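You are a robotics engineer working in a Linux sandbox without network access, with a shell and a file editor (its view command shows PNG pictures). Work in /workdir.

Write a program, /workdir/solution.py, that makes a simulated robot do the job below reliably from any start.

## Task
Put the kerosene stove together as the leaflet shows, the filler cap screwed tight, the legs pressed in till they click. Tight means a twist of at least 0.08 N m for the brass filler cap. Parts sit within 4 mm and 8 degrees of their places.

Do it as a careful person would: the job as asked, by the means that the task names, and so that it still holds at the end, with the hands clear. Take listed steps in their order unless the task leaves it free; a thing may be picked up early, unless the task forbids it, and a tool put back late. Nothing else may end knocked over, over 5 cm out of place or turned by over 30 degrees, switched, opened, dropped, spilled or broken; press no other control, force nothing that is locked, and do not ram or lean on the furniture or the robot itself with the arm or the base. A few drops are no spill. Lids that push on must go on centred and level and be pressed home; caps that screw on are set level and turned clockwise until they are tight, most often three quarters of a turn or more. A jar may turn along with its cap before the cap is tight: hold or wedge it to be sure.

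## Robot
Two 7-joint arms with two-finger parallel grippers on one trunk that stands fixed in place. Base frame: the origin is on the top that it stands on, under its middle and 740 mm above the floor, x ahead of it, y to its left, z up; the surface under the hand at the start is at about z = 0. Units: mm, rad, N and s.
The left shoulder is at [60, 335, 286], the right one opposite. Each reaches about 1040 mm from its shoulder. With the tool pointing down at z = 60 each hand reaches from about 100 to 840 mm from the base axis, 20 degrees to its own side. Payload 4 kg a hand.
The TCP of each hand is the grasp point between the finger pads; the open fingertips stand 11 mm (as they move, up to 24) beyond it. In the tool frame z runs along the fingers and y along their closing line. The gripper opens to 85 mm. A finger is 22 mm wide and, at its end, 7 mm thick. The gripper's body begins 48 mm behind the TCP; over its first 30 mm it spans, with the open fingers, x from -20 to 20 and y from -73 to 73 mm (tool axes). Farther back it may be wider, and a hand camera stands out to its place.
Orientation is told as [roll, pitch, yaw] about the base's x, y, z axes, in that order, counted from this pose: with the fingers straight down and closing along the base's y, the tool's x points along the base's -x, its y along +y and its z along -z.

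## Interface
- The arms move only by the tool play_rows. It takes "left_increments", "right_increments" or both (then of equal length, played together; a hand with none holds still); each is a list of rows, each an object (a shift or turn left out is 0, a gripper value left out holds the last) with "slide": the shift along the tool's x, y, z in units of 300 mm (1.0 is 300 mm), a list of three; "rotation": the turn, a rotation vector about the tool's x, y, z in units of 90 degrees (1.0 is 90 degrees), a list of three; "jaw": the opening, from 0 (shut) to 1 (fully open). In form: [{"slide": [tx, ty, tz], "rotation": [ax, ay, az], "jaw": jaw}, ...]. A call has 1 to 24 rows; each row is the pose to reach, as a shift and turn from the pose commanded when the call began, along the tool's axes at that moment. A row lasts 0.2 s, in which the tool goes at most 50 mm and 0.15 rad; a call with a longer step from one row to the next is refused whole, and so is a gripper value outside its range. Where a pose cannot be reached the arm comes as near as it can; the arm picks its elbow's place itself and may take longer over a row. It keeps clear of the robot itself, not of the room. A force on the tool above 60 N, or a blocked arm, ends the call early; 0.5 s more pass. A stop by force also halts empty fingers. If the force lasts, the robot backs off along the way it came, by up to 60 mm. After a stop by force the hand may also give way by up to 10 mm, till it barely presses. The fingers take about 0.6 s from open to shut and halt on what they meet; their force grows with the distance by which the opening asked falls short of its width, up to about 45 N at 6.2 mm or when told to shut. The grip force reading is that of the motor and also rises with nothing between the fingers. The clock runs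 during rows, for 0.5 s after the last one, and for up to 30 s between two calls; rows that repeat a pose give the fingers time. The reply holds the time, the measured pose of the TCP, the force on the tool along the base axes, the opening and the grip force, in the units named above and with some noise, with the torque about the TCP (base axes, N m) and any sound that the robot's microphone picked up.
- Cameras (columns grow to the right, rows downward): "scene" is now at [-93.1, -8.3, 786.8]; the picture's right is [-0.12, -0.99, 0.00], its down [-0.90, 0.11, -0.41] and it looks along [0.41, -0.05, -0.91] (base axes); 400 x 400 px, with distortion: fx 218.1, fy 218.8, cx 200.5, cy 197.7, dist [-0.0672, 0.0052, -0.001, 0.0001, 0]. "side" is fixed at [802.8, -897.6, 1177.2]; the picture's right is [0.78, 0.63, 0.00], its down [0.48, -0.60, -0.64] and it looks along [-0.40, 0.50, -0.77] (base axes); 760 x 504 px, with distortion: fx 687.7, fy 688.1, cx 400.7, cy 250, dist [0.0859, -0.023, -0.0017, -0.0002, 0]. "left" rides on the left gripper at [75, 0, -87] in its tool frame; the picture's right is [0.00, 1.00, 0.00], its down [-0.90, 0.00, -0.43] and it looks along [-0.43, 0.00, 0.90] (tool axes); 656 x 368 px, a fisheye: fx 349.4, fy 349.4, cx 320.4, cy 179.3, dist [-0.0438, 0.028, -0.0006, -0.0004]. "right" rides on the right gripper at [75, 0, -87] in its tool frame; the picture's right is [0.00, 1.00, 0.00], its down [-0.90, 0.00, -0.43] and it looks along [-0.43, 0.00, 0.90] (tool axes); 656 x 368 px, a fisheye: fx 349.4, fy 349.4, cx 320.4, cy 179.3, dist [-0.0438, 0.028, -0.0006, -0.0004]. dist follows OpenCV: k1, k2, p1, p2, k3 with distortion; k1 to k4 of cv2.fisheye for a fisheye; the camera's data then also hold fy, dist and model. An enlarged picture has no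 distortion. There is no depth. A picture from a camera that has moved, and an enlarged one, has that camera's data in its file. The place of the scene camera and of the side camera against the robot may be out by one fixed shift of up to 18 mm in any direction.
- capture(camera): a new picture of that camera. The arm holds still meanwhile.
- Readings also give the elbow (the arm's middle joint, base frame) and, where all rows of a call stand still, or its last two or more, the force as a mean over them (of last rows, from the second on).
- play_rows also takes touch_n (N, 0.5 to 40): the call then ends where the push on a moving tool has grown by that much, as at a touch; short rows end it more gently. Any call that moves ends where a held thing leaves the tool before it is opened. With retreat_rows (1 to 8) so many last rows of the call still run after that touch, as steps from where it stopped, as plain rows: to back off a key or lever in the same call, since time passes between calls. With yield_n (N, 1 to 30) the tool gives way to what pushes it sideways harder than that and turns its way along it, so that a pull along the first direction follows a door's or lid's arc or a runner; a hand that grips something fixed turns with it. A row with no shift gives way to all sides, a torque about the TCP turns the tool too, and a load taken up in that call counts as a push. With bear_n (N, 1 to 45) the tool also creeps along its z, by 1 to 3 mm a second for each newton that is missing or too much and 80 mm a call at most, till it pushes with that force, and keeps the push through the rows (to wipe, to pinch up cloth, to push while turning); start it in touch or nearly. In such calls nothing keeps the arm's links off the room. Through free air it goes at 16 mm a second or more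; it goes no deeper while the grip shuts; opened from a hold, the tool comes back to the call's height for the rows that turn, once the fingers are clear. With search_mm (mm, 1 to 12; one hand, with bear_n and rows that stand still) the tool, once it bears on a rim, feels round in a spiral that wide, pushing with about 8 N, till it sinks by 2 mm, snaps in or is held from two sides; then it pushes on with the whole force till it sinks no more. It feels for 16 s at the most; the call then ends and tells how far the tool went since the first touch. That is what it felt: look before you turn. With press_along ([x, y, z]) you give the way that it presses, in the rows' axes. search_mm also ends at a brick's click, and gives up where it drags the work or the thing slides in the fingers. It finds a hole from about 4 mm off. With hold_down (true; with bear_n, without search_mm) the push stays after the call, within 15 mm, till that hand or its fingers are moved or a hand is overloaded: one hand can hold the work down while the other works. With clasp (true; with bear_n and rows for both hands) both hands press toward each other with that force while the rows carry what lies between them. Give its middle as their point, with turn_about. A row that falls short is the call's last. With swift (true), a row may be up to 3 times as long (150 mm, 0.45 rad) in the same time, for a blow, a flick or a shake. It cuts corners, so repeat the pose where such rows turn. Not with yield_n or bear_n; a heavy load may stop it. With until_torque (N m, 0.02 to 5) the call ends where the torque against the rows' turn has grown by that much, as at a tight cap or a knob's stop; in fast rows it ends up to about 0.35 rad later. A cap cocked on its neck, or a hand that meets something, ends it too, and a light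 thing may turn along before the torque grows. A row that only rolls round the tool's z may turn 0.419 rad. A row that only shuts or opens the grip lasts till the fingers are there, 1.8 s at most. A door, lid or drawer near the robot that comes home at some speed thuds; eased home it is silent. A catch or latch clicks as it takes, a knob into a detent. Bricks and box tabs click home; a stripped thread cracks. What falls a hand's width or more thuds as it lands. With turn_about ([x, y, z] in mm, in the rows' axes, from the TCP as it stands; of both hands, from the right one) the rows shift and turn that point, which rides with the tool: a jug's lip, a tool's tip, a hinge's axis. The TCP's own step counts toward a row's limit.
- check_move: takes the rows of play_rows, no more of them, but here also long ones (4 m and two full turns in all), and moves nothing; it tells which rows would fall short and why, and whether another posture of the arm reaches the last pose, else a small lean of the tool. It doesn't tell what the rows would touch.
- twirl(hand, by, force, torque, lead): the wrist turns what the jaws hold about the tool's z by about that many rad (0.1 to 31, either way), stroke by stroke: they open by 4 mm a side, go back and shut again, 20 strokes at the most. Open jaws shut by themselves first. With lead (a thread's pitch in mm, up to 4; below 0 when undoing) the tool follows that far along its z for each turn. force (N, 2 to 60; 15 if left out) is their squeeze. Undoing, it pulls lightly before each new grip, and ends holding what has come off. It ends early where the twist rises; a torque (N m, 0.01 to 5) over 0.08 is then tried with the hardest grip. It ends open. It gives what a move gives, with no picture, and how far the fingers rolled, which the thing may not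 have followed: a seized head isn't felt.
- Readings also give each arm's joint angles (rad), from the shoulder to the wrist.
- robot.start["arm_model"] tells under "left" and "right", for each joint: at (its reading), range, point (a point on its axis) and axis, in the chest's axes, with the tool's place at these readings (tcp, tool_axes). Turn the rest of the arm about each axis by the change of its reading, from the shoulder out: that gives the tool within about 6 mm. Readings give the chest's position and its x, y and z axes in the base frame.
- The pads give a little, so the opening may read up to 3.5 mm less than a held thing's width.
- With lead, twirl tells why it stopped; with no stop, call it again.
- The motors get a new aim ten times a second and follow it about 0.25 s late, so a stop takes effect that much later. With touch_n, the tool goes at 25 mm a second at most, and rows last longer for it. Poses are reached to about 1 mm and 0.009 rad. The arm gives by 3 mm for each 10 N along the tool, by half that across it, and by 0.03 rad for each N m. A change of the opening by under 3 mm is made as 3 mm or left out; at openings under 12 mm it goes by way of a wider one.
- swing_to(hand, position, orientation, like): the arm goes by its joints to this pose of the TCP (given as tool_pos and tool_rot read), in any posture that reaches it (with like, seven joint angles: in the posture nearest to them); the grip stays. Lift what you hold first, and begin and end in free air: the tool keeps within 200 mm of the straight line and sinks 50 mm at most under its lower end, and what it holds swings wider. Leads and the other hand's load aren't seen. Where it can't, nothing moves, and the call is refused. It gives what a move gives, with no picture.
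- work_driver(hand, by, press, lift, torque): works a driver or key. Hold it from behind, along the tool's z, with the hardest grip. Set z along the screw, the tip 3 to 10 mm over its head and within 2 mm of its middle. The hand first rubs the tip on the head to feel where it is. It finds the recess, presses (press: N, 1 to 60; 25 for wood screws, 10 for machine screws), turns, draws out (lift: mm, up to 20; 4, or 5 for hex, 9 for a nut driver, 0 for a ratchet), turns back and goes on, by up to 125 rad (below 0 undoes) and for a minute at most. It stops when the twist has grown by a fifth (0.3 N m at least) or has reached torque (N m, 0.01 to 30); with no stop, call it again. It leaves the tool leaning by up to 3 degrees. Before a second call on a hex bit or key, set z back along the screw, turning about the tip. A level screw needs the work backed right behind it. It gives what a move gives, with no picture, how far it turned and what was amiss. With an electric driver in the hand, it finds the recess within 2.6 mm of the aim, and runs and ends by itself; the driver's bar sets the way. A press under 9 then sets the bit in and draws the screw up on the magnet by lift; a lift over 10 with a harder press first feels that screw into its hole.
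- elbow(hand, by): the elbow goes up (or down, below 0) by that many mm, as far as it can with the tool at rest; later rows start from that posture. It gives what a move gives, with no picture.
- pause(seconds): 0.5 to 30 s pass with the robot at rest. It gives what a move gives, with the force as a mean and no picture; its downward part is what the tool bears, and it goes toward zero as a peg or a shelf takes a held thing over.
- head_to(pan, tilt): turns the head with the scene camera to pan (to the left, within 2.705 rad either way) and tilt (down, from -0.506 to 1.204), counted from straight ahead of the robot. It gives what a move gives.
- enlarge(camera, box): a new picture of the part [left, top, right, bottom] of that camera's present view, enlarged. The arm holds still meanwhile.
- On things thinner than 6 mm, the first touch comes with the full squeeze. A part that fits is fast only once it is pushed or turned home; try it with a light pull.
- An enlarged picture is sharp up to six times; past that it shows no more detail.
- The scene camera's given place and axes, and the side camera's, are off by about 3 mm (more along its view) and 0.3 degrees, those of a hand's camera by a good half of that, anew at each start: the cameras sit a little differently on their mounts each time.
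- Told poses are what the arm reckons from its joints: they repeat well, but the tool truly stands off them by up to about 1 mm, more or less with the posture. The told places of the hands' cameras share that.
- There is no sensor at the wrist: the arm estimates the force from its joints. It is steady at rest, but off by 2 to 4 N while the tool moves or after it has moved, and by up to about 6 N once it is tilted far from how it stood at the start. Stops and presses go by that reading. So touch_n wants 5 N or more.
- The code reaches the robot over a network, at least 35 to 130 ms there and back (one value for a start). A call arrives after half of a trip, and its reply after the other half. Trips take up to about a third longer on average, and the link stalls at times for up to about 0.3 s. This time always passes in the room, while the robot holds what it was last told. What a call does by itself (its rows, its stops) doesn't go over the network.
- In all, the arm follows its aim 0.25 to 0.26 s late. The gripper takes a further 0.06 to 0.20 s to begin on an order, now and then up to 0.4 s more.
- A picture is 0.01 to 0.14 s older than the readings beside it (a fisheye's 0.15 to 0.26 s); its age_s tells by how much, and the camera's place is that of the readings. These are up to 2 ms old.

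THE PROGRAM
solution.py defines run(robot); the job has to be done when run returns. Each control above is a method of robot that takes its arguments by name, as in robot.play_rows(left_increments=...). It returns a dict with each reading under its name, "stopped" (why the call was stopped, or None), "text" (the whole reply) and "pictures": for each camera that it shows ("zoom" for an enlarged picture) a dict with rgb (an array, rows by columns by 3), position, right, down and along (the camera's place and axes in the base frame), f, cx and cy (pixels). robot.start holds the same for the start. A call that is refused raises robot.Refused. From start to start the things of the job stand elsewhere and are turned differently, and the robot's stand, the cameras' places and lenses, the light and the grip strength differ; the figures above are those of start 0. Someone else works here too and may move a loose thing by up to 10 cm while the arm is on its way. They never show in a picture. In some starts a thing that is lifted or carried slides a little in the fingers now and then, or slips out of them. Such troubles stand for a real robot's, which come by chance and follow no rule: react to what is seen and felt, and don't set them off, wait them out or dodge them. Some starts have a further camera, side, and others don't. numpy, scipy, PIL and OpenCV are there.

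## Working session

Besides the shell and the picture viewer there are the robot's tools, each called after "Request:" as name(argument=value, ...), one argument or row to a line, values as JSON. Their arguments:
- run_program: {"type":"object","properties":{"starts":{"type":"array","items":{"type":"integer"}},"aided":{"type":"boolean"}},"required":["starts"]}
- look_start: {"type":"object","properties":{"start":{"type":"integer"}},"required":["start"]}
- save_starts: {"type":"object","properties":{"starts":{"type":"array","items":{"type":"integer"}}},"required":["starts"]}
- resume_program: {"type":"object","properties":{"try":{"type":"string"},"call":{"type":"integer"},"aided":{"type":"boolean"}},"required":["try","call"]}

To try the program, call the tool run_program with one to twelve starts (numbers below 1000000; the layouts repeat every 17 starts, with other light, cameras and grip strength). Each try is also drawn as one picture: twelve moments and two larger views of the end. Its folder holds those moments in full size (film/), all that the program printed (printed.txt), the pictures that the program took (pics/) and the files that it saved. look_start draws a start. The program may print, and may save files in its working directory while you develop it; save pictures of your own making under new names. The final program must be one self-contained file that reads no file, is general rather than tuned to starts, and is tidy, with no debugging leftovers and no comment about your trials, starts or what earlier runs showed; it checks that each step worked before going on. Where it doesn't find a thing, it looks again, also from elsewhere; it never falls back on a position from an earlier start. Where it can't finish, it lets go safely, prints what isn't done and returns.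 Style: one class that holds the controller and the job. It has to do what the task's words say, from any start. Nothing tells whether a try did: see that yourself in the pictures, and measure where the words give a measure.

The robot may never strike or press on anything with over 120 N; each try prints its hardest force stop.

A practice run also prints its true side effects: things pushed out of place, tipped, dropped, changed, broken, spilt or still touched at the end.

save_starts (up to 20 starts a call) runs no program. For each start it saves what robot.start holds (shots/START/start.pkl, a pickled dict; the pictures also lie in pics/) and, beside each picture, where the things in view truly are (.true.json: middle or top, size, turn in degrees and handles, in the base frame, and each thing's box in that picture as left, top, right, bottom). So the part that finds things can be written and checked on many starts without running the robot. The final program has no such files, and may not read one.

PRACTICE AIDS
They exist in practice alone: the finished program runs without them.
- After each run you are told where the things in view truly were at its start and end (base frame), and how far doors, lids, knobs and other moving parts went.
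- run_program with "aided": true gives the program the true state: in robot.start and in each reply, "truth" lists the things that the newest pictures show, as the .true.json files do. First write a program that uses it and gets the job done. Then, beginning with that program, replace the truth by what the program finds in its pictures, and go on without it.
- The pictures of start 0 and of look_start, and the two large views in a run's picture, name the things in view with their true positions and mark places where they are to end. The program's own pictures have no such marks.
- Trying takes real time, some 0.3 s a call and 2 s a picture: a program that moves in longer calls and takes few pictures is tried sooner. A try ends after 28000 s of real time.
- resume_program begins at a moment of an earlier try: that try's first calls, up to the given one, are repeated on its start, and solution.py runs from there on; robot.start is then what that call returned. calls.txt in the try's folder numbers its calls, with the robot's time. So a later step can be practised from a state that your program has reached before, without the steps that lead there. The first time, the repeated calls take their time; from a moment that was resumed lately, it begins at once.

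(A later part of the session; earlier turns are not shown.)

```bash
cd /workdir; md5sum solution.py dev/final_047.py; wc -l solution.py dev/src/*.py; diff -r dev/src dev/src_047; cat dev/build.sh; cat dev/relay.py
```

```text
8bb62d8f62b8f4f8e588308068df7985  solution.py
8bb62d8f62b8f4f8e588308068df7985  dev/final_047.py
  2229 solution.py
   428 dev/src/a_geometry.py
   169 dev/src/b_vision.py
   309 dev/src/b_vision2.py
    77 dev/src/c_arm.py
   100 dev/src/d_grips.py
   533 dev/src/e_class.py
   619 dev/src/f_parts.py
  4464 total
diff -r dev/src/f_parts.py dev/src_047/f_parts.py
103,106c103
<         """For a few clear places, the poses in which a part can rest there, and their costs.
< 
<         Upright is best.  Else it had better lie turned well away from how it lies now, which is found unhandy.
<         """
---
>         """For a few clear places, the poses in which a part can rest there, and a cost for those not upright."""
110,112d106
<         stances, level = np.array(stances), 2 if abs(part.pose[2, 2]) < 0.9 else 0
<         tilts, turned = np.arccos(stances[:, 2, 2]), turn(Z, 135 * DEG) @ part.pose[:3, level]
<         costs = 8.0 * tilts + 3 * (tilts > 0.1) * (1 - stances[:, :2, level] @ unit(turned[:2]))
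114c108
<             yield shifted(stances, spot), costs
---
>             yield shifted(np.array(stances), spot), 8.0 * np.arccos([stance[2, 2] for stance in stances])
599c593
<             if step.tries >= 24 or step.seconds > PATIENCE:
---
>             if step.tries >= 12 or step.seconds > PATIENCE:
#!/bin/bash
cd /workdir/dev; cat src/*.py > stove.py; cat stove.py "$@" > ../solution.py; python3 -m py_compile ../solution.py
import sys,importlib.util
spec=importlib.util.spec_from_file_location('stove',sys.argv[1]); stove=importlib.util.module_from_spec(spec); sys.modules['stove']=stove; spec.loader.exec_module(stove)
from off import *
import os,io,contextlib
runs=sorted(glob.glob('/workdir/runs/03[46]*'))
def cks(d):
    return {int(m[2]):int(m[1]) for m in re.finditer(r'CHECKPOINT (\d+) step (\d+) \D+ try 1 ',open(d+'/log.txt').read())}
STEP=[16,16,16,16,0,3,7,8,9,11]
for seed in (eval(sys.argv[2])):
    r=np.random.default_rng(seed); d=runs[r.integers(len(runs))]; k=STEP[seed%len(STEP)]
    b=load(os.path.basename(d),cks(d)[k]); step=b.steps[k]; b.shunned=[]
    loose=[t for t in b.of_kind(step.kind) if not t.fitted]; part=loose[0]
    b.things=[t for t in b.things if not any(t is o for o in loose[1:])]
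    sts=[s for s in STANCES[part.kind] if s[2,2]<0.9]
    if part.kind=='rest': sts=sts+sts[2:4]*2
    for _ in range(999):
        c=middle(part)+(middle(b.tank)-middle(part))*r.uniform(0,1)+r.normal(0,50,3)
        st=frame(rotation=turn(Z,r.uniform(0,7)))@sts[r.integers(len(sts))]; st=shifted(st,(c-carried(st,part.model.centre))*(1,1,0))
        t=Record(model=part.model,pose=st)
        if outside(b.table,c)<-40 and gap(surface(t),[MAST,*b.standing(part),*(p[0] for p in b.pillars.values())])>4: break
    part.pose=st; part.block=None; part.relaid=0; part.strayed=False; hist=[]; t0=time.time(); ok=False
    for n in range(10):
        try: p,plan,aside=b.choose(step,b.seat(step))
        except RuntimeError:
            s=b.lost[-1]; b.admit(s,s.pose); hist.append('X')
            if hist[-2:]==['X','X'] or len(hist)==1: break
            continue
        if not aside: ok=True; hist.append('fit%d'%(angle_between(plan.put.tool[:3,2],-Z)/DEG)); break
        hist.append(('o' if p is not part else '')+'%d'%(np.arccos(np.clip(plan.put.pose[2,2],-1,1))/DEG)); p.pose=plan.put.pose; p.relaid+=1
    near=min(([gap(surface(Record(model=part.model,pose=st)),[t],reach=200),getattr(t,'kind','pillar')] for t in [MAST,*b.standing(part),*(p[0] for p in b.pillars.values())]),key=lambda x:x[0])
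    print(seed,'[%s %d]'%(near[1].replace(' ','_'),min(near[0],200)),os.path.basename(d),part.kind,'tilt %d'%(np.arccos(np.clip(st[2,2],-1,1))/DEG),c[:2].round(),'OK' if ok else 'FAIL',' '.join(hist),'%.0fs'%(time.time()-t0),flush=True)
```

```bash
cd /workdir/dev; cat src/d_grips.py; sed -n 1,420p src/f_parts.py
```

```text
# ---------------------------------------------------------------- grips

LEANS = (0, 15, 30, 45, 60, 70, 80, 90)
BEYOND = (105, 120, 135, 150, 165, 180)


def both_ways(leans):
    return sorted({side * lean * DEG for lean in leans for side in (1, -1)})


def pinch(at, width, spare, yaw=0.0, leans=LEANS, past=7.0, rise=5.0, cost=0.0):
    """Grips on a point of a part that is so wide there, with the fingertips reaching past it.

    spare is by how much the fingers open beyond that width to come and go.  As they lean,
    their hold rises along the part.
    """
    return [Record(tool=tool_pose(np.array(at) + rise * abs(np.sin(lean)) * Z, yaw, lean)
                   @ frame((0, 0, past - finger_reach(width))), width=width, spare=spare, cost=cost)
            for lean in both_ways(leans)]


def nip(at, width, spare, bite, yaw=0.0, leans=(70, 80, 90), cost=1.0):
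    """Grips on a slim part that lies on its side: a corner of the fingers reaches bite past its axis."""
    grips = []
    for lean in both_ways(leans):
        sine, cosine = abs(np.sin(lean)), np.cos(lean) + 1e-9
        corner = (bite * np.sign(lean), 0, (min(bite * sine / cosine, 22 * sine) - bite * cosine / sine) / 2)
        tool = tool_pose(at + turn(Z, yaw) @ corner, yaw, lean) @ frame((11 * np.sign(lean), 0, -finger_reach(width)))
        grips.append(Record(tool=tool, width=width, spare=spare, cost=cost + 2 * cosine))
    return grips


def endwise(length, bite, yaw=0.0):
    """Grips on the two ends of a part that lies on its side, with the fingertips reaching bite past its axis."""
    tips = frame((0, 0, bite - finger_reach(length)))
    tools = [frame(length / 2 * Z, turn(Z, yaw) @ turn(X, side * DEG)) @ tips for side in (90, -90)]
    return [Record(tool=tool, width=length, spare=10, cost=4.0) for tool in tools]


GRIPS = {
    "cap": pinch((0, 0, 12), 26.8, 12) + pinch((0, 0, 7), 26.8, 12, leans=(45, 90) + BEYOND, past=3, rise=0, cost=1),
    "wick": (pinch((0, 0, 50), 7.8, 9) + nip((0, 0, 52), 7.8, 9, 2.9) + nip((0, 0, 29), 7.8, 9, 2.9)
             + pinch((0, 0, 29), 7.8, 9, leans=LEANS[4:], past=5, rise=0, cost=1) + endwise(58, 2.9)),
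    "narrow tube": pinch((0, 0, 62), 48.2, 14) + pinch((0, 22.3, 75), 6, 9, leans=LEANS[:3], cost=3),
    "spreader": pinch((0, 0, 18), 16, 12) + pinch((0, 0, 10), 50, 12, leans=LEANS + BEYOND, rise=0, cost=2),
    "wide tube": [grip for side in (1, -1) for grip in pinch((0, 44.3 * side, 84.5), 5.5, 8, leans=LEANS[:2])
                  + pinch((0, 43.3 * side, 80), 7.5, 12, leans=LEANS[2:4], rise=0, cost=1)],
    "leg": (pinch((0, 0, 91), 13, 9)
            + [grip for z in (105, 75, 45) for grip in nip((0, 0, z), 13, 9, 5.8, leans=LEANS[3:])]
            + nip((0, 0, 16), 18, 9, 8, leans=LEANS[6:], cost=3)),
    "ring": [grip for angle in np.array([0, 30, 60, 90]) * DEG for side in (-90, 90)
             for grip in pinch(polar(71.4, angle, 8.2), 41.2, 12, angle + side * DEG, LEANS[:4])],
    "rest": [grip for yaw in (0, np.pi) for grip in pinch((-3, 0, 20), 8.9, 10, yaw)
             + pinch((0, 0, 14), 8.9, 10, yaw, LEANS[3:] + BEYOND, past=2, rise=0, cost=2)
             + nip((-10.5, 0, 26.5), 43, 10, 3.5, yaw + np.pi / 2, LEANS[3:], cost=2)
             + nip((-10.5, 0, 26.5), 43, 10, 9, yaw + np.pi / 2, LEANS[2:], cost=2) + endwise(30, 2.9, yaw)],
}
for slim_grip in GRIPS["wick"] + GRIPS["leg"]:  # the camera cannot tell how far a part has slid that it sees end on
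    slim_grip.cost += 8 * (angle_between(slim_grip.tool[:3, :3] @ (75, 0, -97), Z) < 15 * DEG)
TURNING_GRIP = pinch((0, 0, 13), 26.8, 10, leans=(0,))[0]
PRESSING_GRIP = pinch((0, 0, 134.5), 7.6, 12, leans=(0,))[0]
TAPPING_GRIP = pinch((0, 0, 139), 7.6, 12, leans=(0,))[0]


def usual_grips(part):
    """The grips for a part.  Those on the very brink of the wide tube serve only while it is upright."""
    tipped = part.kind == "wide tube" and part.pose[2, 2] < 0.7
    return [grip for grip in GRIPS[part.kind] if grip.cost > 0 or not tipped]


def purchase(points, width):
    """How far inside their rims both pads bear, right opposite each other, on points told in the tool frame."""
    x, y, z = points.T
    inset = np.minimum(11 - np.abs(x), finger_reach(width) - z)
    near = (inset > -3) & (np.abs(y) < width / 2 + 6)
    if not near.any() or np.abs(np.abs([y[near].min(), y[near].max()]) - width / 2).max() > 1:
        return 0.0
    one, other = near & (y < y[near].min() + 0.15), near & (y > y[near].max() - 0.15)
    apart = cKDTree(points[other][:, ::2]).query(points[one][:, ::2])[0]
    return inset[one][apart < 3].max(initial=0.0)


def makeshift_grips(part, others):
    """Grips for a part that lies awkwardly: the usual ones, slid and swung till the fingers are free of the others."""
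    random, points, found = np.random.default_rng(0), np.vstack(skin(part.model, max(1, part.model.size / 100))), []
    usual = [(grip, tool) for grip in usual_grips(part) for tool in spins(part.model) @ grip.tool
             if (part.pose @ tool)[2, 2] < -0.5]
    for number in random.integers(len(usual), size=4000) if usual else ():
        grip, tool = usual[number]
        twist = random.uniform((-12, 0, -7, 0, -0.4, 0), (12, 0, 2, 0, 0.4, 0))
        tool = tool @ twisted(np.eye(4), twist, finger_reach(grip.width) * Z)
        firm = purchase(carried(inverse(tool), points), grip.width)
        if firm > 2:
            fingers = np.vstack([hand_model(round(grip.width + spare)).skin for spare in (0, 7)])
            free = gaps(carried(part.pose @ tool, fingers[fingers[:, 2] > -5]), others, 2.5).min()
            if free > 1:
                found.append(Record(tool=tool, width=grip.width, spare=7, cost=6.5 - free - min(firm, 4)))
    return sorted(found, key=lambda grip: grip.cost)[:20]

    # ------------------------------------------------------------ choosing a grip

    def hold(self, hand, part, poses, grip, near, costs=0.0, taking=False):
        """The handiest way to hold a part by a grip at one of the poses, in reach and touching nothing."""
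        shut = hand_model(round(grip.width)).skin
        costs = np.repeat(np.broadcast_to(costs, len(poses)), len(spins(part.model)))
        poses = (np.array(poses)[:, None] @ spins(part.model)).reshape(-1, 4, 4)
        tools = poses @ grip.tool
        tilts = np.arccos(np.clip(-tools[:, 2, 2], -1, 1))
        level = np.minimum(carried(poses, part.model.skin)[..., 2].min(1), 0)
        lowest = (shut @ tools[:, 2, :3].T).min(0) + tools[:, 2, 3]
        fair = (tilts < 95 * DEG) & (np.abs(tools[:, 2, 1]) < 0.75) & (lowest > level + 0.3)
        costs, choices, best = costs + 4 * tilts + 4 * np.abs(tools[:, 2, 1]), [], None
        for number in [k for k in np.argsort(costs) if fair[k]][:48]:
            joints, cost = self.posture(hand, tools[number], near)
            if joints is not None:
                choices.append(Record(cost=cost + costs[number], tool=tools[number], pose=poses[number], joints=joints))
        for choice in sorted(choices, key=lambda choice: choice.cost):
            if best and best.cost <= choice.cost:
                break
            if self.vet(hand, part, grip, choice, taking) and (not best or choice.cost < best.cost) \
                    and self.can_get(hand, near, shifted(choice.tool, (110 if taking else 70) * choice.way)):
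                best = choice
        return best

    def vet(self, hand, part, grip, hold, taking):
        """Whether the hand can get to a hold and away.  Notes the ways in and out, and adds to its cost."""
        others, tool, itself = self.standing(part), hold.tool, Record(model=part.model, pose=hold.pose)
        fingers = carried(tool, hand_model(round(grip.width + grip.spare)).skin)
        balls, radii = arm_balls(forward(self.arms[hand], hold.joints)[0])
        pillar = self.pillars[OTHER[hand]]
        from_robot = min(gap(fingers, [MAST, self.pillars[hand][0]], reach=35),
                         gap(fingers + [[0 * Z], [150 * Z]], pillar, 3.0),
                         gap(balls[:, 6:], [MAST, *pillar], radii[6:] + 6))
        if from_robot < 12 or (gaps(balls[0, 6:], others, 70) - radii[6:]).min() < 11 \
                or gap(carried(tool, hand_model(round(grip.width)).skin), others, reach=1) < 0.3:
            return False
        hold.cost += (35 - from_robot) / 10 + self.dislike(hand, tool)

        def room_along(way, *left_behind):
            if self.posture(hand, shifted(tool, 110 * way), hold.joints)[0] is None:
                return 0.0
            swept = fingers + np.array([0, 12, 30, 60, 85, 110])[:, None, None] * way
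            return min(gap(swept, others, reach=12), 4 * gap(swept, left_behind, reach=3) + 1)

        back, up = -tool[:3, 2], unit(Z - tool[:3, 1] * tool[2, 1]) if taking else Z
        free = above = room_along(up, itself)
        hold.way, hold.lift = up, Z
        if taking and back @ up < 0.99:
            behind, above = room_along(back, itself), room_along(up)
            if behind > min(free, 3):
                hold.way, free = back, behind
            if part.strayed and (above < 1 or gap(surface(part) + 20 * Z, others) < -2):
                hold.lift, above = back, behind
                hold.cost += 3 * (gap(surface(part) + 20 * back, others) < -2)
        foot = carried(hold.pose, sole(part.model)) + 12 * Z
        hold.cost += (12 - free) / 4 + 4 * hidden(foot, self.eye(hand, tool)[:3, 3], others).mean()
        return min(free, above) > 1

    def plan(self, part, grips, targets, costs):
        """The hand, the grip and the holds with which to take a part and to put it at one of the targets."""
        poses = [part.pose]
        if part.kind in REVERSIBLE and part.pose[2, 2] < 0.7:
            poses.append(upended(part))

        def least(grip, ends, more=0.0):
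            tools = np.array(ends)[:, None] @ spins(part.model) @ grip.tool
            return (4 * np.arccos(np.clip(-tools[..., 2, 2], -1, 1)).min(1) + more).min()

        best, enough = None, np.inf
        for bound, _, grip in sorted((grip.cost + least(grip, poses) + least(grip, targets, costs), number, grip)
                                     for number, grip in enumerate(grips)):
            if bound > enough:
                break
            for hand in HANDS:
                take = self.hold(hand, part, poses, grip, self.joints(hand), taking=True)
                if not take:
                    continue
                drawn_back = self.posture(hand, shifted(take.tool, 110 * take.way), take.joints)[0]
                put = self.hold(hand, part, targets, grip, drawn_back, costs)
                if put and (not best or grip.cost + take.cost + put.cost < best.cost):
                    best = Record(cost=grip.cost + take.cost + put.cost, hand=hand, grip=grip, take=take, put=put)
                    enough = min(enough, bound + 4.5, best.cost - 1)
        return best

    def free_spots(self, part):
        """A few clear places on the table, near a part, at which both hands are at ease."""
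        spots = grid(self.table, 25)
        obstacles = [MAST, *self.standing(part), *(pillar[0] for pillar in self.pillars.values())]
        taken = np.vstack([surface(thing)[::4, :2] for thing in obstacles])
        room = np.minimum(cKDTree(taken).query(spots[:, :2])[0], -outside(self.table, spots) - 50) - part.model.size / 2
        shoulders = [arm.points[1] for arm in self.arms.values()]
        stretch = sum(np.abs(np.linalg.norm((spots - shoulder)[:, :2], axis=1) - 430) for shoulder in shoulders)
        away = np.linalg.norm((spots - middle(part))[:, :2], axis=1)
        merit = 4 * np.minimum(room, 75) - 0.3 * stretch - 0.2 * np.abs(away - 120) - np.maximum(250 - spots[:, 0], 0)
        for _ in range(4):
            spot = spots[merit.argmax()]
            merit[np.linalg.norm(spots - spot, axis=1) < 110] = -np.inf
            yield spot

    def lays(self, part):
        """For a few clear places, the poses in which a part can rest there, and their costs.

        Upright is best.  Else it had better lie turned well away from how it lies now, which is found unhandy.
        """
        stances = [frame(rotation=turn(Z, yaw)) @ shifted(stance, -carried(stance, part.model.centre) * (1, 1, 0))
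                   for stance in STANCES[part.kind]
                   for yaw in np.arange(0, 360, 45 if part.model.fold or abs(stance[2, 2]) < 0.99 else 360) * DEG]
        stances, level = np.array(stances), 2 if abs(part.pose[2, 2]) < 0.9 else 0
        tilts, turned = np.arccos(stances[:, 2, 2]), turn(Z, 135 * DEG) @ part.pose[:3, level]
        costs = 8.0 * tilts + 3 * (tilts > 0.1) * (1 - stances[:, :2, level] @ unit(turned[:2]))
        for spot in self.free_spots(part):
            yield shifted(stances, spot), costs

    def plan_aside(self, part, grips):
        """A plan for laying a part down at a clear place."""
        return next(filter(None, (self.plan(part, grips, *lay) for lay in self.lays(part))), None)

    def plan_fitting(self, part, step, seat):
        """A plan for putting a part into a seat or, if that is deep, far enough for it to drop home."""
        targets = [seat, shifted(seat, (step.depth - 14) * Z)] if step.depth > 30 else [seat]
        return self.plan(part, usual_grips(part), targets, 6.0 * np.arange(len(targets)))

    def is_handy(self, part):
        """Whether a part can be taken from above by one of its usual grips."""
        return any(self.hold(hand, part, [part.pose], grip, self.joints(hand), taking=True)
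                   for grip in GRIPS[part.kind] if grip.cost == 0 and grip.tool[2, 2] < -0.85 for hand in HANDS)

    def hemmed_in(self, step, seat):
        """The loose parts that would no longer be handy once a step is done."""
        near = [part for part in self.things if part.kind in STANDING_UP and part.kind != step.kind and not part.fitted
                and part.relaid < 2 and np.linalg.norm((middle(part) - seat[:3, 3])[:2]) < 280]
        self.things.append(new_thing(step.kind, seat))
        near = [part for part in near if not self.is_handy(part)]
        self.things.pop()
        return [part for part in near if self.is_handy(part)]

    def choose(self, step, seat):
        """The part to move next for a step, a plan for it, and whether that only lays it down handier.

        So are laid down parts that the step would hem in, and those that cannot go straight to
        their seat, or only awkwardly: with the hand nearly level, or a pot rest held lengthwise.
        """
        for part in self.hemmed_in(step, seat):
            if plan := self.plan_aside(part, usual_grips(part)):
                return part, plan, True
        loose = sorted((thing for thing in self.of_kind(step.kind) if not thing.fitted),
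                       key=lambda part: np.linalg.norm(middle(part) - seat[:3, 3]))
        for parts in ([part for part in loose if part.strayed], [part for part in loose if not part.strayed]):
            fallbacks = []
            for part in parts:
< truncated lines 253-255 >
...G_UP:
                        return part, plan, False
                    fallbacks.append((part, plan, False))
            for part in parts:
                if part.relaid < 3 and (plan := self.plan_aside(part, usual_grips(part))):
                    return part, plan, True
            if fallbacks:
                return fallbacks[0]
            for part in parts:
                if part.relaid < 3 and (plan := self.plan_aside(part, makeshift_grips(part, self.standing(part)))):
                    return part, plan, True
        return self.doubt(min(loose, key=lambda part: part.doubts), "cannot be reached")

    # ------------------------------------------------------------ taking and putting

    def sight(self, hand, thing, shift, earlier=()):
        """Look at a thing that stands within so many mm of where it is known, and note its place."""
        views = [*earlier, self.view(hand, self.around(thing, shift + 4))]
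        seen = Record(model=thing.model, pose=thing.pose)
        freedom = np.vstack([on_table(thing, shift, shift * DEG), freedom_of([(1.2 if earlier else 0.3) * Z])])
        fit(views, seen, self.standing(thing), freedom)
        if refine(views[-1:], Record(**vars(seen)), self.standing(thing), freedom) < 0.3:
            self.doubt(thing)
        thing.pose = seen.pose
        return views

    def straddle(self, hand, part, grip, way=Z):
        """Bring the open fingers round a part, coming against a way."""
        tips = carried(part.pose @ grip.tool, (0, 0, finger_reach(grip.width)))
        clear = min(((surface(part) - tips) @ way).max(), 45) + 8
        self.set_jaw(hand, grip.width + grip.spare)
        self.travel(hand, shifted(part.pose @ grip.tool, way * min(clear + max(62, 115 - crown(part)[2]), 110)))
        self.way_out[hand] = way
        views = self.sight(hand, part, 10)
        self.reach(hand, shifted(part.pose @ grip.tool, way * clear), 1.5)
        self.sight(hand, part, 2.5, views)
        self.reach(hand, shifted(part.pose @ grip.tool, way * clear), 0.7)
        left = (self.tool(hand) - part.pose @ grip.tool)[:3, 3] @ way
        if self.push(hand, -left * way, 4.0, 9) > 2.5:
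            raise RuntimeError(f"the fingers ran into something at the {part.kind}")

    def grasp(self, hand, part, grip):
        self.set_jaw(hand, 0)
        if abs(self.opening(hand) - grip.width + 0.5) > 3.5:
            raise RuntimeError(f"the fingers did not shut on the {part.kind}")

    def pick(self, hand, part, grip, hold):
        """Take a part by a grip and lift it."""
        part.pose = hold.pose
        self.straddle(hand, part, grip, hold.way)
        self.grasp(hand, part, grip)
        part.origin, part.grip, part.in_hand = part.pose, grip, inverse(self.tool(hand)) @ part.pose
        part.in_hand[1, 3] = inverse(grip.tool)[1, 3]
        self.held[hand], part.as_taken, width = part, part.in_hand, self.opening(hand)
        if self.push(hand, hold.lift * (80 - 35 * hold.lift[2]), 10.0, 20) > 10 or abs(self.opening(hand) - width) > 3:
            raise RuntimeError(f"the {part.kind} did not come up with the hand")
        self.way_out[hand] = Z

    def ahead(self, hand, tool):
        """The level direction in which a hand's camera looks past the fingers."""
        level = unit(np.cross(tool[:3, 1], Z))
        return level * np.sign(level @ (tool - self.eye(hand, tool))[:3, 3])

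    def outlook(self, hand, entry):
        """A pose of the held part near the one at which it enters its seat, from which the seat can be seen."""
        part, choices = self.held[hand], []
        mouth, tool = carried(entry, sole(part.model)), entry @ inverse(part.in_hand)
        gripper = hand_model(round(self.opening(hand)))
        for aside in (0, 10, 20, 35, -35, -60):
            for height in (15, 25, 40):
                shift = aside * self.ahead(hand, tool) + height * Z
                load = [Record(model=part.model, pose=shifted(entry, shift)),
                        Record(model=gripper, pose=shifted(tool, shift))]
                if aside == 0 or min(gap(surface(thing), self.standing()) for thing in load) > 6:
                    covered = hidden(mouth, self.eye(hand, load[1].pose)[:3, 3], load).mean()
                    choices.append((covered + np.linalg.norm(shift) / 150, len(choices), load[0].pose))
        return min(choices)[2]

    def see_in_hand(self, hand, view):
        """Whether a view shows the held part, which may have slid or swung in the fingers.  Notes its place."""
        part, tool = self.held[hand], self.tool(hand)
        x, y, z = tool[:3, :3].T
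        tips, taken = carried(tool, (0, 0, finger_reach(part.grip.width) - 7)), tool @ part.as_taken

        def sight(pose, slide, swing, rock, cost):
            seen = Record(model=part.model, pose=pose, favoured=y @ pose[:3, :3])
            shifts, arm = freedom_of([1.4 * x, 1.8 * y, 1.4 * z, slide * Z]), middle(seen) - tips
            turns = [np.append(np.cross(axis, arm), axis) for axis in (swing * y, rock * np.cross(y, Z))]
            support = fit([view], seen, self.standing(), np.vstack([shifts, *turns]))
            return Record(pose=seen.pose, merit=support - cost - 0.1 * (gap(surface(seen), self.standing()) < -2))

        sights = [sight(shifted(taken, aside * x), 1.6, 0.015, 0.012, 0.07 * (aside != 0)) for aside in (0, -3, 3)]
        if part.in_hand is not part.as_taken:
            sights.append(sight(part.pose, 1.6, 0.015, 0.012, 0.03))
        if all(seen.merit < 0.45 for seen in sights):
            farthest = min(carried(taken, part.model.skin)[:, 2].max() - tips[2] + 7, 45)
            sights += [sight(twisted(shifted(taken, -slid * Z), np.append(0 * y, swung * y), tips),
                             4.5, 0.14, 0.03 + slid / 400, 0.12 + 0.2 * abs(swung))
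                       for slid in np.arange(3, farthest + 4, 8) for swung in (0.0, -0.25, 0.25, -0.5, 0.5)]
        best = max(sights, key=lambda seen: seen.merit)
        if best.merit > SURE:
            part.pose, part.in_hand = best.pose, inverse(tool) @ best.pose
        return best.merit > SURE

    def shift_stove(self, view, bases, shift, *others):
        """Fit some parts of the stove to a view, and note the whole as moved on the table.  Gives their own move."""
        tilts = [0.04 * X, 0.04 * Y] if bases[0].kind == "ring" else []
        for size in (1, 3):
            seen = group(bases)
            freedom = freedom_of([size * shift * X, size * shift * Y, 1.5 * Z], [size * shift * 0.004 * Z, *tilts])
            if fit([view], seen, [*self.standing(*bases), *others], freedom) > 0.3:
                change, pivot = seen.pose @ inverse(bases[0].pose), middle(seen)
                twist = np.append(carried(change, pivot) - pivot, Rotation.from_matrix(change[:3, :3]).as_rotvec())
                for thing in self.stove():
                    thing.pose = twisted(thing.pose, twist * (1, 1, 0, 0, 0, 1), pivot)
                return change
        return self.doubt(bases[0])

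    def aim(self, hand, bases, entry):
        """Look at the held part and at the things that take it.  Gives their move since they were last seen."""
        part = self.held[hand]
        mouth = carried(entry, sole(part.model))
        view = self.view(hand, np.vstack([self.around(part, 15), *(mouth + 35 * way for way in (X, -X, Y, -Y))]))
        if not self.see_in_hand(hand, view):
            raise RuntimeError(f"the {part.kind} does not sit in the hand as it did")
        return self.shift_stove(view, bases, 4, part)

    def hover(self, hand, pose, tolerance=2.0):
        """Move the held part straight to a pose."""
        part = self.held[hand]
        self.reach(hand, pose @ inverse(part.in_hand), tolerance, part.in_hand[:3, 3])

    def as_held(self, hand, targets, costs=0.0):
        """The target, and its turn, at which the held part can best be put as it now sits in the fingers."""
        part = self.held[hand]
        grip = Record(tool=inverse(part.in_hand), width=part.grip.width, spare=part.grip.spare)
        hold = self.hold(hand, part, targets, grip, self.joints(hand), costs)
        if not hold:
            raise RuntimeError(f"the {part.kind} cannot be put there as it is held")
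        return hold.pose

    def insert(self, hand, bases, seat, depth):
        """Lower the held part into a seat that it enters so many mm higher.

        After a miss it aims anew: a little farther or nearer, which is what the camera judges worst, or to a side.
        """
        part, place = self.held[hand], inverse(self.tank.pose) @ shifted(seat, depth * Z)
        goes_in = self.enters_pocket if part.kind == "rest" else self.enters
        for farther, aside in zip((0, 0, 1, -1, 0, 0, 0, 2, -2, 3, -3), (0, 0, 0, 0, 1.2, -1.2, 0, 0, 0, 0, 0)):
            entry = self.tank.pose @ place
            self.travel(hand, self.outlook(hand, entry) @ inverse(part.in_hand))
            expected, ahead = part.pose, self.ahead(hand, self.tool(hand))
            entry = shifted(self.aim(hand, bases, entry) @ entry, farther * ahead + aside * np.cross(Z, ahead))
            if not is_at(part, expected, 4.0):
                place = inverse(self.tank.pose) @ shifted(self.as_held(hand, [shifted(entry, -depth * Z)]), depth * Z)
                continue
            self.hover(hand, shifted(entry, Z * max(8, part.pose[2, 3] - entry[2, 3])))
            self.hover(hand, shifted(entry, 3 * Z), 0.5)
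            if goes_in(hand, entry, depth):
                return
            self.line(hand, shifted(self.tool(hand), Z * max(entry[2, 3] + 16 - part.pose[2, 3], 10)), 10.0)
        part.doubts += 1
        raise RuntimeError(f"the {part.kind} does not go in")

    def enters(self, hand, entry, depth):
        """Whether the held part goes so many mm down from where it enters its seat, if need be after feeling for it."""
        first = min(depth, 8)
        if self.sink(hand, shifted(entry, -first * Z), (7, 8)) > first / 2:
            self.feel(hand)
        entered = self.held[hand].pose[2, 3] < entry[2, 3] - first / 2
        return entered and self.sink(hand, shifted(entry, -depth * Z), (7, 10)) < max(4, depth - 11)

    def enters_pocket(self, hand, entry, depth):
        """Whether the held pot rest goes into its pocket.  Under one that misses, the ring tips with little force."""
        return all(self.sink(hand, shifted(entry, -share * depth * Z), touches) < slack
                   and self.tilt(hand, *self.of_kind("ring"), entry) < most * DEG
                   for share, touches, slack, most in ((0.5, (7, 8), 2, 2), (1, (7, 10), 4, 4)))

    def tilt(self, hand, ring, entry):
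        """The angle by which the ring is seen to have tipped under a pot rest."""
        view, outward = self.view(hand, self.around(ring, 0)), unit((entry[:3, 3] - middle(ring)) * (1, 1, 0))
        hinge, axis = ring.pose[:3, 3] + 40 * outward, np.cross(Z, outward)
        sights = [Record(model=ring.model, pose=twisted(ring.pose, np.append(0 * Z, angle * axis), hinge))
                  for angle in (0.0, 0.06, 0.12, 0.2)]
        freedom = freedom_of([2 * X, 2 * Y, 2 * Z], [0.035 * axis, 0.015 * outward, 0.015 * Z])
        best = max(sights, key=lambda seen: fit([view], seen, [*self.standing(ring), self.held[hand]], freedom))
        return angle_between(best.pose[:3, 2], entry[:3, 2])

    def sink(self, hand, pose, touches):
        """Push the held part down to a pose, anew after each light touch.  Gives how many mm are left."""
        part = self.held[hand]
        for touch in touches:
            left = part.pose[2, 3] - pose[2, 3]
            if left > 2:
                self.push(hand, -Z * (left + 1.5), 1.0 if left < 13 else 2.5, touch)
        return part.pose[2, 3] - pose[2, 3]

    def bear(self, hand, force, **options):
        """Press straight down with a force."""
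        down = (-Z @ self.tool(hand)[:3, :3]).tolist()
        self.act("play_rows", **{hand + "_increments": [{}] * 10}, bear_n=force, press_along=down, **options)

    def feel(self, hand):
        """Search for the seat with the held part, which bears on its rim."""
        self.bear(hand, 9, search_mm=3.5)
        self.bear(hand, 2)

    def release(self, hand):
        """Open the fingers and lift them clear of the part that they held."""
        part, self.held[hand] = self.held[hand], None
        self.set_jaw(hand, part.grip.width + part.grip.spare)
        tips = carried(self.tool(hand), (0, 0, finger_reach(part.grip.width)))
        self.line(hand, shifted(self.tool(hand), Z * (crown(part)[2] + 15 - tips[2])), 10.0)

    def set_down(self, hand, pose):
        """Put the held part down at a pose."""
        part = self.held[hand]
        if np.linalg.norm((part.pose - pose)[:2, 3]) > 5:
            self.travel(hand, shifted(pose, 60 * Z) @ inverse(part.in_hand))
            seen = self.see_in_hand(hand, self.view(hand, self.around(part, 15)))
            if seen and not is_at(part, shifted(pose, 60 * Z), 4.0):
                pose = self.as_held(hand, [pose])
                self.travel(hand, shifted(pose, 60 * Z) @ inverse(part.in_hand))
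            self.hover(hand, shifted(pose, 50 * Z), 0.7)
        if self.sink(hand, pose, (7, 8)) > 5:
            self.feel(hand)
            if self.sink(hand, pose, (7,)) > 5:
                raise RuntimeError(f"the {part.kind} does not go down where it should")
        self.release(hand)
        part.pose = pose

    def lay_aside(self, hand, pose):
        """Put the held part down at a pose on the bare table."""
        part = self.held[hand]
        self.set_down(hand, pose)
        part.strayed, part.block, part.relaid = False, None, part.relaid + 1

    def let_go(self, hand):
        """Lower the held part till something bears it, and leave it there."""
        part = self.held[hand]
        for _ in range(6):
            if self.push(hand, -72 * Z, 3.0, 7) > 3:
                break
        self.release(hand)
        self.lose(part)

    def put_back(self, hand):
        """Empty a hand: where the part came from if that is near or a hole, else at a clear place, else right there."""
        part = self.held[hand]
        if part.block or np.linalg.norm((part.pose - part.origin)[:3, 3]) < 12:
            self.attempt(self.set_down, hand, part.origin)
        for lay in self.lays(part):
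            if self.held[hand] and self.attempt(lambda: self.lay_aside(hand, self.as_held(hand, *lay))) and part.doubts:
                self.lose(part)
        if self.held[hand]:
            self.let_go(hand)

    def recover(self):
        """Put back what the hands hold, and take them clear of what they were at."""
        for hand in HANDS:
            if self.held[hand]:
                self.attempt(self.put_back, hand)
            if self.tool(hand)[2, 3] < 300:
                self.attempt(self.set_jaw, hand, self.opening(hand) + 5)
                self.attempt(self.push, hand, 60 * self.way_out[hand], 10.0, 15)
            self.way_out[hand] = Z
```

```bash
cd /workdir/dev; sed -n 148,168p src/f_parts.py; sed -n 420,620p src/f_parts.py
```

```text
        loose = sorted((thing for thing in self.of_kind(step.kind) if not thing.fitted),
                       key=lambda part: np.linalg.norm(middle(part) - seat[:3, 3]))
        for parts in ([part for part in loose if part.strayed], [part for part in loose if not part.strayed]):
            fallbacks = []
            for part in parts:
                if plan := self.plan_fitting(part, step, seat):
                    awkward = plan.put.tool[2, 2] > -0.64 or (part.kind == "rest" and plan.grip.width > 10)
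                    if not awkward or part.relaid > 1 or part.kind not in STANDING_UP:
                        return part, plan, False
                    fallbacks.append((part, plan, False))
            for part in parts:
                if part.relaid < 3 and (plan := self.plan_aside(part, usual_grips(part))):
                    return part, plan, True
            if fallbacks:
                return fallbacks[0]
            for part in parts:
                if part.relaid < 3 and (plan := self.plan_aside(part, makeshift_grips(part, self.standing(part)))):
                    return part, plan, True
        return self.doubt(min(loose, key=lambda part: part.doubts), "cannot be reached")

    # ------------------------------------------------------------ taking and putting
            self.way_out[hand] = Z

    # ------------------------------------------------------------ the steps

    def bases(self, step):
        return [thing for thing in self.of_kind(step.base) if thing.fitted]

    def seat(self, step):
        bases = self.bases(step)
        return (bases[0] if len(bases) == 1 else self.tank).pose @ step.place

    def sits(self, view, part, seat):
        """Whether a view shows a part on a seat.  If so, its place is noted."""
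        stove = self.stove(part)
        register(view, stove, [*self.standing(part, *stove), Record(model=part.model, pose=seat)])
        seen = Record(model=part.model, pose=seat)
        support = fit([view], seen, self.standing(part), freedom_of([2 * X, 2 * Y, 2 * Z], [0.03 * X, 0.03 * Y]))
        like_its_hole = part.kind == "wick" and angle_between(view.pose[:3, 3] - crown(seen), Z) < 15 * DEG
        if support < 0.4 or like_its_hole or not is_at(seen, seat):
            return False
        part.pose = shifted(seat, (middle(seen) - carried(seat, part.model.centre)) * (1, 1, 0))
        return True

    def level(self, hand, ring):
        """Tap the ring down over a leg where it has tipped up and stuck.  Gives the hand that is then above it."""
        legs = self.of_kind("leg")
        for _ in range(3):
            seen = Record(model=ring.model, pose=ring.pose)
            fit([self.view(hand, self.around(ring, 10))], seen, self.standing(ring),
                freedom_of([3 * X, 3 * Y, 3 * Z], [0.05 * X, 0.05 * Y, 0.01 * Z]))
            heights = carried(seen.pose @ inverse(ring.pose), [crown(leg) for leg in legs])[:, 2]
            if np.ptp(heights) < 3.2:
                break
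            leg = legs[heights.argmax()]
            inside_the_rim = shifted(leg.pose, 3 * unit((middle(ring) - middle(leg)) * (1, 1, 0)))
            hand, pose = self.handiest(leg, inside_the_rim, TAPPING_GRIP)
            self.take_turn(hand, pose)
            self.set_jaw(hand, TAPPING_GRIP.width + TAPPING_GRIP.spare)
            self.travel(hand, shifted(pose @ TAPPING_GRIP.tool, 45 * Z))
            self.reach(hand, shifted(pose @ TAPPING_GRIP.tool, 15 * Z), 0.7)
            self.push(hand, -20 * Z, 1.5, 10)
            self.line(hand, shifted(self.tool(hand), 70 * Z))
        return hand

    def confirm(self, hand, part, seat):
        """See that a part sits on a seat: with the hand that put it there, or else from another side."""
        part.pose = seat
        if part.kind in ("ring", "rest"):
            hand = self.level(hand, *self.of_kind("ring"))
        points, outward = self.around(part, 30), np.arctan2(*(middle(part) - middle(self.tank))[1::-1])
        sides = [polar(0.6, outward + angle, 1) for angle in (-1, 1)]
        if not (self.sits(self.view(hand, points), part, seat)
                or self.sits(self.look_from(sides, crown(part), 130, points), part, seat)):
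            self.lose(part)
            raise RuntimeError(f"the {part.kind} does not sit in its place")

    def install(self, step):
        """Put a part on the seat of a step.  Gives the part, or None if it was only laid down handier."""
        seat = self.seat(step)
        for part in self.of_kind(step.kind):
            if part.strayed and is_at(part, seat, 3.5):
                part.pose = seat
                return part
        part, plan, aside = self.choose(step, seat)
        self.take_turn(plan.hand, plan.take.tool, plan.put.tool)
        self.pick(plan.hand, part, plan.grip, plan.take)
        if aside:
            self.lay_aside(plan.hand, plan.put.pose)
            return None
        self.insert(plan.hand, self.bases(step), plan.put.pose, step.depth - (plan.put.pose - seat)[2, 3])
        self.release(plan.hand)
        self.confirm(plan.hand, part, self.seat(step))
        return part

    def take_hold(self, part, grip, hand, pose):
        """Shut the fingers of a hand on a part that is on the stove."""
        part.pose = pose
        self.take_turn(hand, pose @ grip.tool)
        self.straddle(hand, part, grip)
        self.grasp(hand, part, grip)

    def handiest(self, leg, pose, grip):
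        """The hand, and the turn of a leg's pose on the stove, with which a grip on it is had best."""
        holds = [(self.hold(hand, leg, [pose], grip, self.joints(hand)), hand) for hand in HANDS]
        holds = [(hold.cost, hand, hold.pose) for hold, hand in holds if hold]
        if not holds:
            raise RuntimeError("the leg cannot be reached")
        return min(holds)[1:]

    def press(self, leg):
        """Press a leg home, with the fingertips bearing on the shoulder under its pin."""
        hand, pose = self.handiest(leg, leg.pose, PRESSING_GRIP)
        self.take_hold(leg, PRESSING_GRIP, hand, pose)
        for force in (20, 32, 45):
            if not self.snapped:
                self.bear(hand, force)
        if not self.snapped:
            self.line(hand, shifted(self.tool(hand), -10 * Z), 0.5)
        self.bear(hand, 2)
        self.set_jaw(hand, PRESSING_GRIP.width + PRESSING_GRIP.spare)
        self.line(hand, shifted(self.tool(hand), 30 * Z), 10.0)
        if not self.snapped:
            raise RuntimeError("the leg has not clicked")

    def wrench(self, cap):
        """The hand and the pose of the cap from which half a turn can be made, starting clear of the tray."""
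        choices = []
        for hand, arm in self.arms.items():
            for yaw in np.array([0, 180, -30, 150, 30, 210]) * DEG:
                pose = frame(cap.pose[:3, 3], self.tank.pose[:3, :3] @ turn(Z, yaw))
                joints, cost = self.posture(hand, pose @ TURNING_GRIP.tool, self.joints(hand))
                if joints is not None and joints[6] * (arm.axes[6] @ arm.tool[:, 2]) < -0.75:
                    choices.append((cost + 3 * abs(np.sin(yaw)), hand, yaw, pose))
        if not choices:
            raise RuntimeError("the cap cannot be reached")
        return min(choices)[1::2]

    def tighten(self, cap, seat):
        """Screw the cap down by half turns, till the wrist feels it tight."""
        grip = TURNING_GRIP
        hand, pose = self.wrench(cap)
        self.take_hold(cap, grip, hand, pose)
        start = self.tool(hand)
        for stroke in range(8):
            if stroke >= 4:
                self.act("twirl", hand=hand, by=0.5, force=40, torque=0.1, lead=3.0)
                if "torque" in (self.now["stopped"] or ""):
                    break
                self.grasp(hand, cap, grip)
            self.roll(hand, np.pi + 0.08, 0.3, 3.0)
            self.set_jaw(hand, grip.width + grip.spare)
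            height = self.tool(hand)[2, 3]
            self.line(hand, shifted(self.tool(hand), 32 * Z))
            self.roll(hand, -np.pi, 0.4)
            self.reach(hand, shifted(start, Z * (height + 32 - start[2, 3])), 0.7)
            self.push(hand, Z * (max(height, start[2, 3] - 6) - self.tool(hand)[2, 3]), 4.0, 9)
            self.grasp(hand, cap, grip)
        else:
            raise RuntimeError("the cap does not get tight")
        self.line(hand, shifted(self.tool(hand), 70 * Z), 15.0)
        cap.pose = shifted(seat, -6 * Z)
        self.shift_stove(self.view(hand, self.around(self.tank, 0)), [self.tank], 6)
        self.confirm(hand, cap, self.tank.pose @ frame(NECK - 12 * Z))

    def work(self, step):
        """Do what is left of a step."""
        for sought in list(self.lost):
            if {step.kind, step.base, "tank"} & {member.kind for member in sought.members}:
                self.retrieve(sought)
        for hand in sorted(set(HANDS) - self.calibrated):
            self.calibrate(hand)
        if not step.part:
            step.part = self.install(step)
            if not step.part:
                return
            step.part.fitted, step.part.strayed, step.part.doubts, step.part.block = True, False, 0, None
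        if step.kind == "cap":
            self.tighten(step.part, self.seat(step))
        if step.kind == "leg" and not self.snapped:
            self.press(step.part)
        step.done, self.snapped = True, False

    def inspect(self):
        """Look at the finished stove from two sides for parts that have been pushed off their seats."""
        open_to_view = [step for step in self.steps if step.kind in ("spreader", "wide tube", "ring", "rest")]
        points = np.vstack([self.around(step.part, 10) for step in open_to_view])
        target = np.append(middle(self.tank)[:2], points[:, 2].max())
        for angle in (0.5, 0.5 + np.pi, 2.0):
            view = self.look_from([polar(0.5, angle, 1)], target, 170, points)
            open_to_view = [step for step in open_to_view if not self.sits(view, step.part, step.part.pose)]
            if not open_to_view:
                return
        for step in open_to_view[::-1]:
            self.lose(step.part)

    def assemble(self):
        """Do the steps in their order, each again where it went wrong."""
        while left := [step for step in self.steps if not step.done]:
            step, began = left[0], self.now["clock"]
            if step.tries >= 24 or step.seconds > PATIENCE:
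                raise RuntimeError(f"giving up on the {step.kind}")
            if not self.attempt(self.work, step):
                self.recover()
            elif all(step.done for step in self.steps):
                self.attempt(self.inspect)
            step.tries, step.seconds = step.tries + 1, step.seconds + self.now["clock"] - began

    def run(self):
        """Do the job, take the hands clear, and tell what is left."""
        if self.attempt(self.survey):
            self.attempt(self.assemble)
        self.recover()
        for hand in HANDS:
            self.attempt(self.take_turn, hand)
        left = [step.kind for step in self.steps if not step.done]
        print("Not done: " + ", ".join(left) if left else "The stove is together.")


def run(robot):
    StoveBuilder(robot).run()
```

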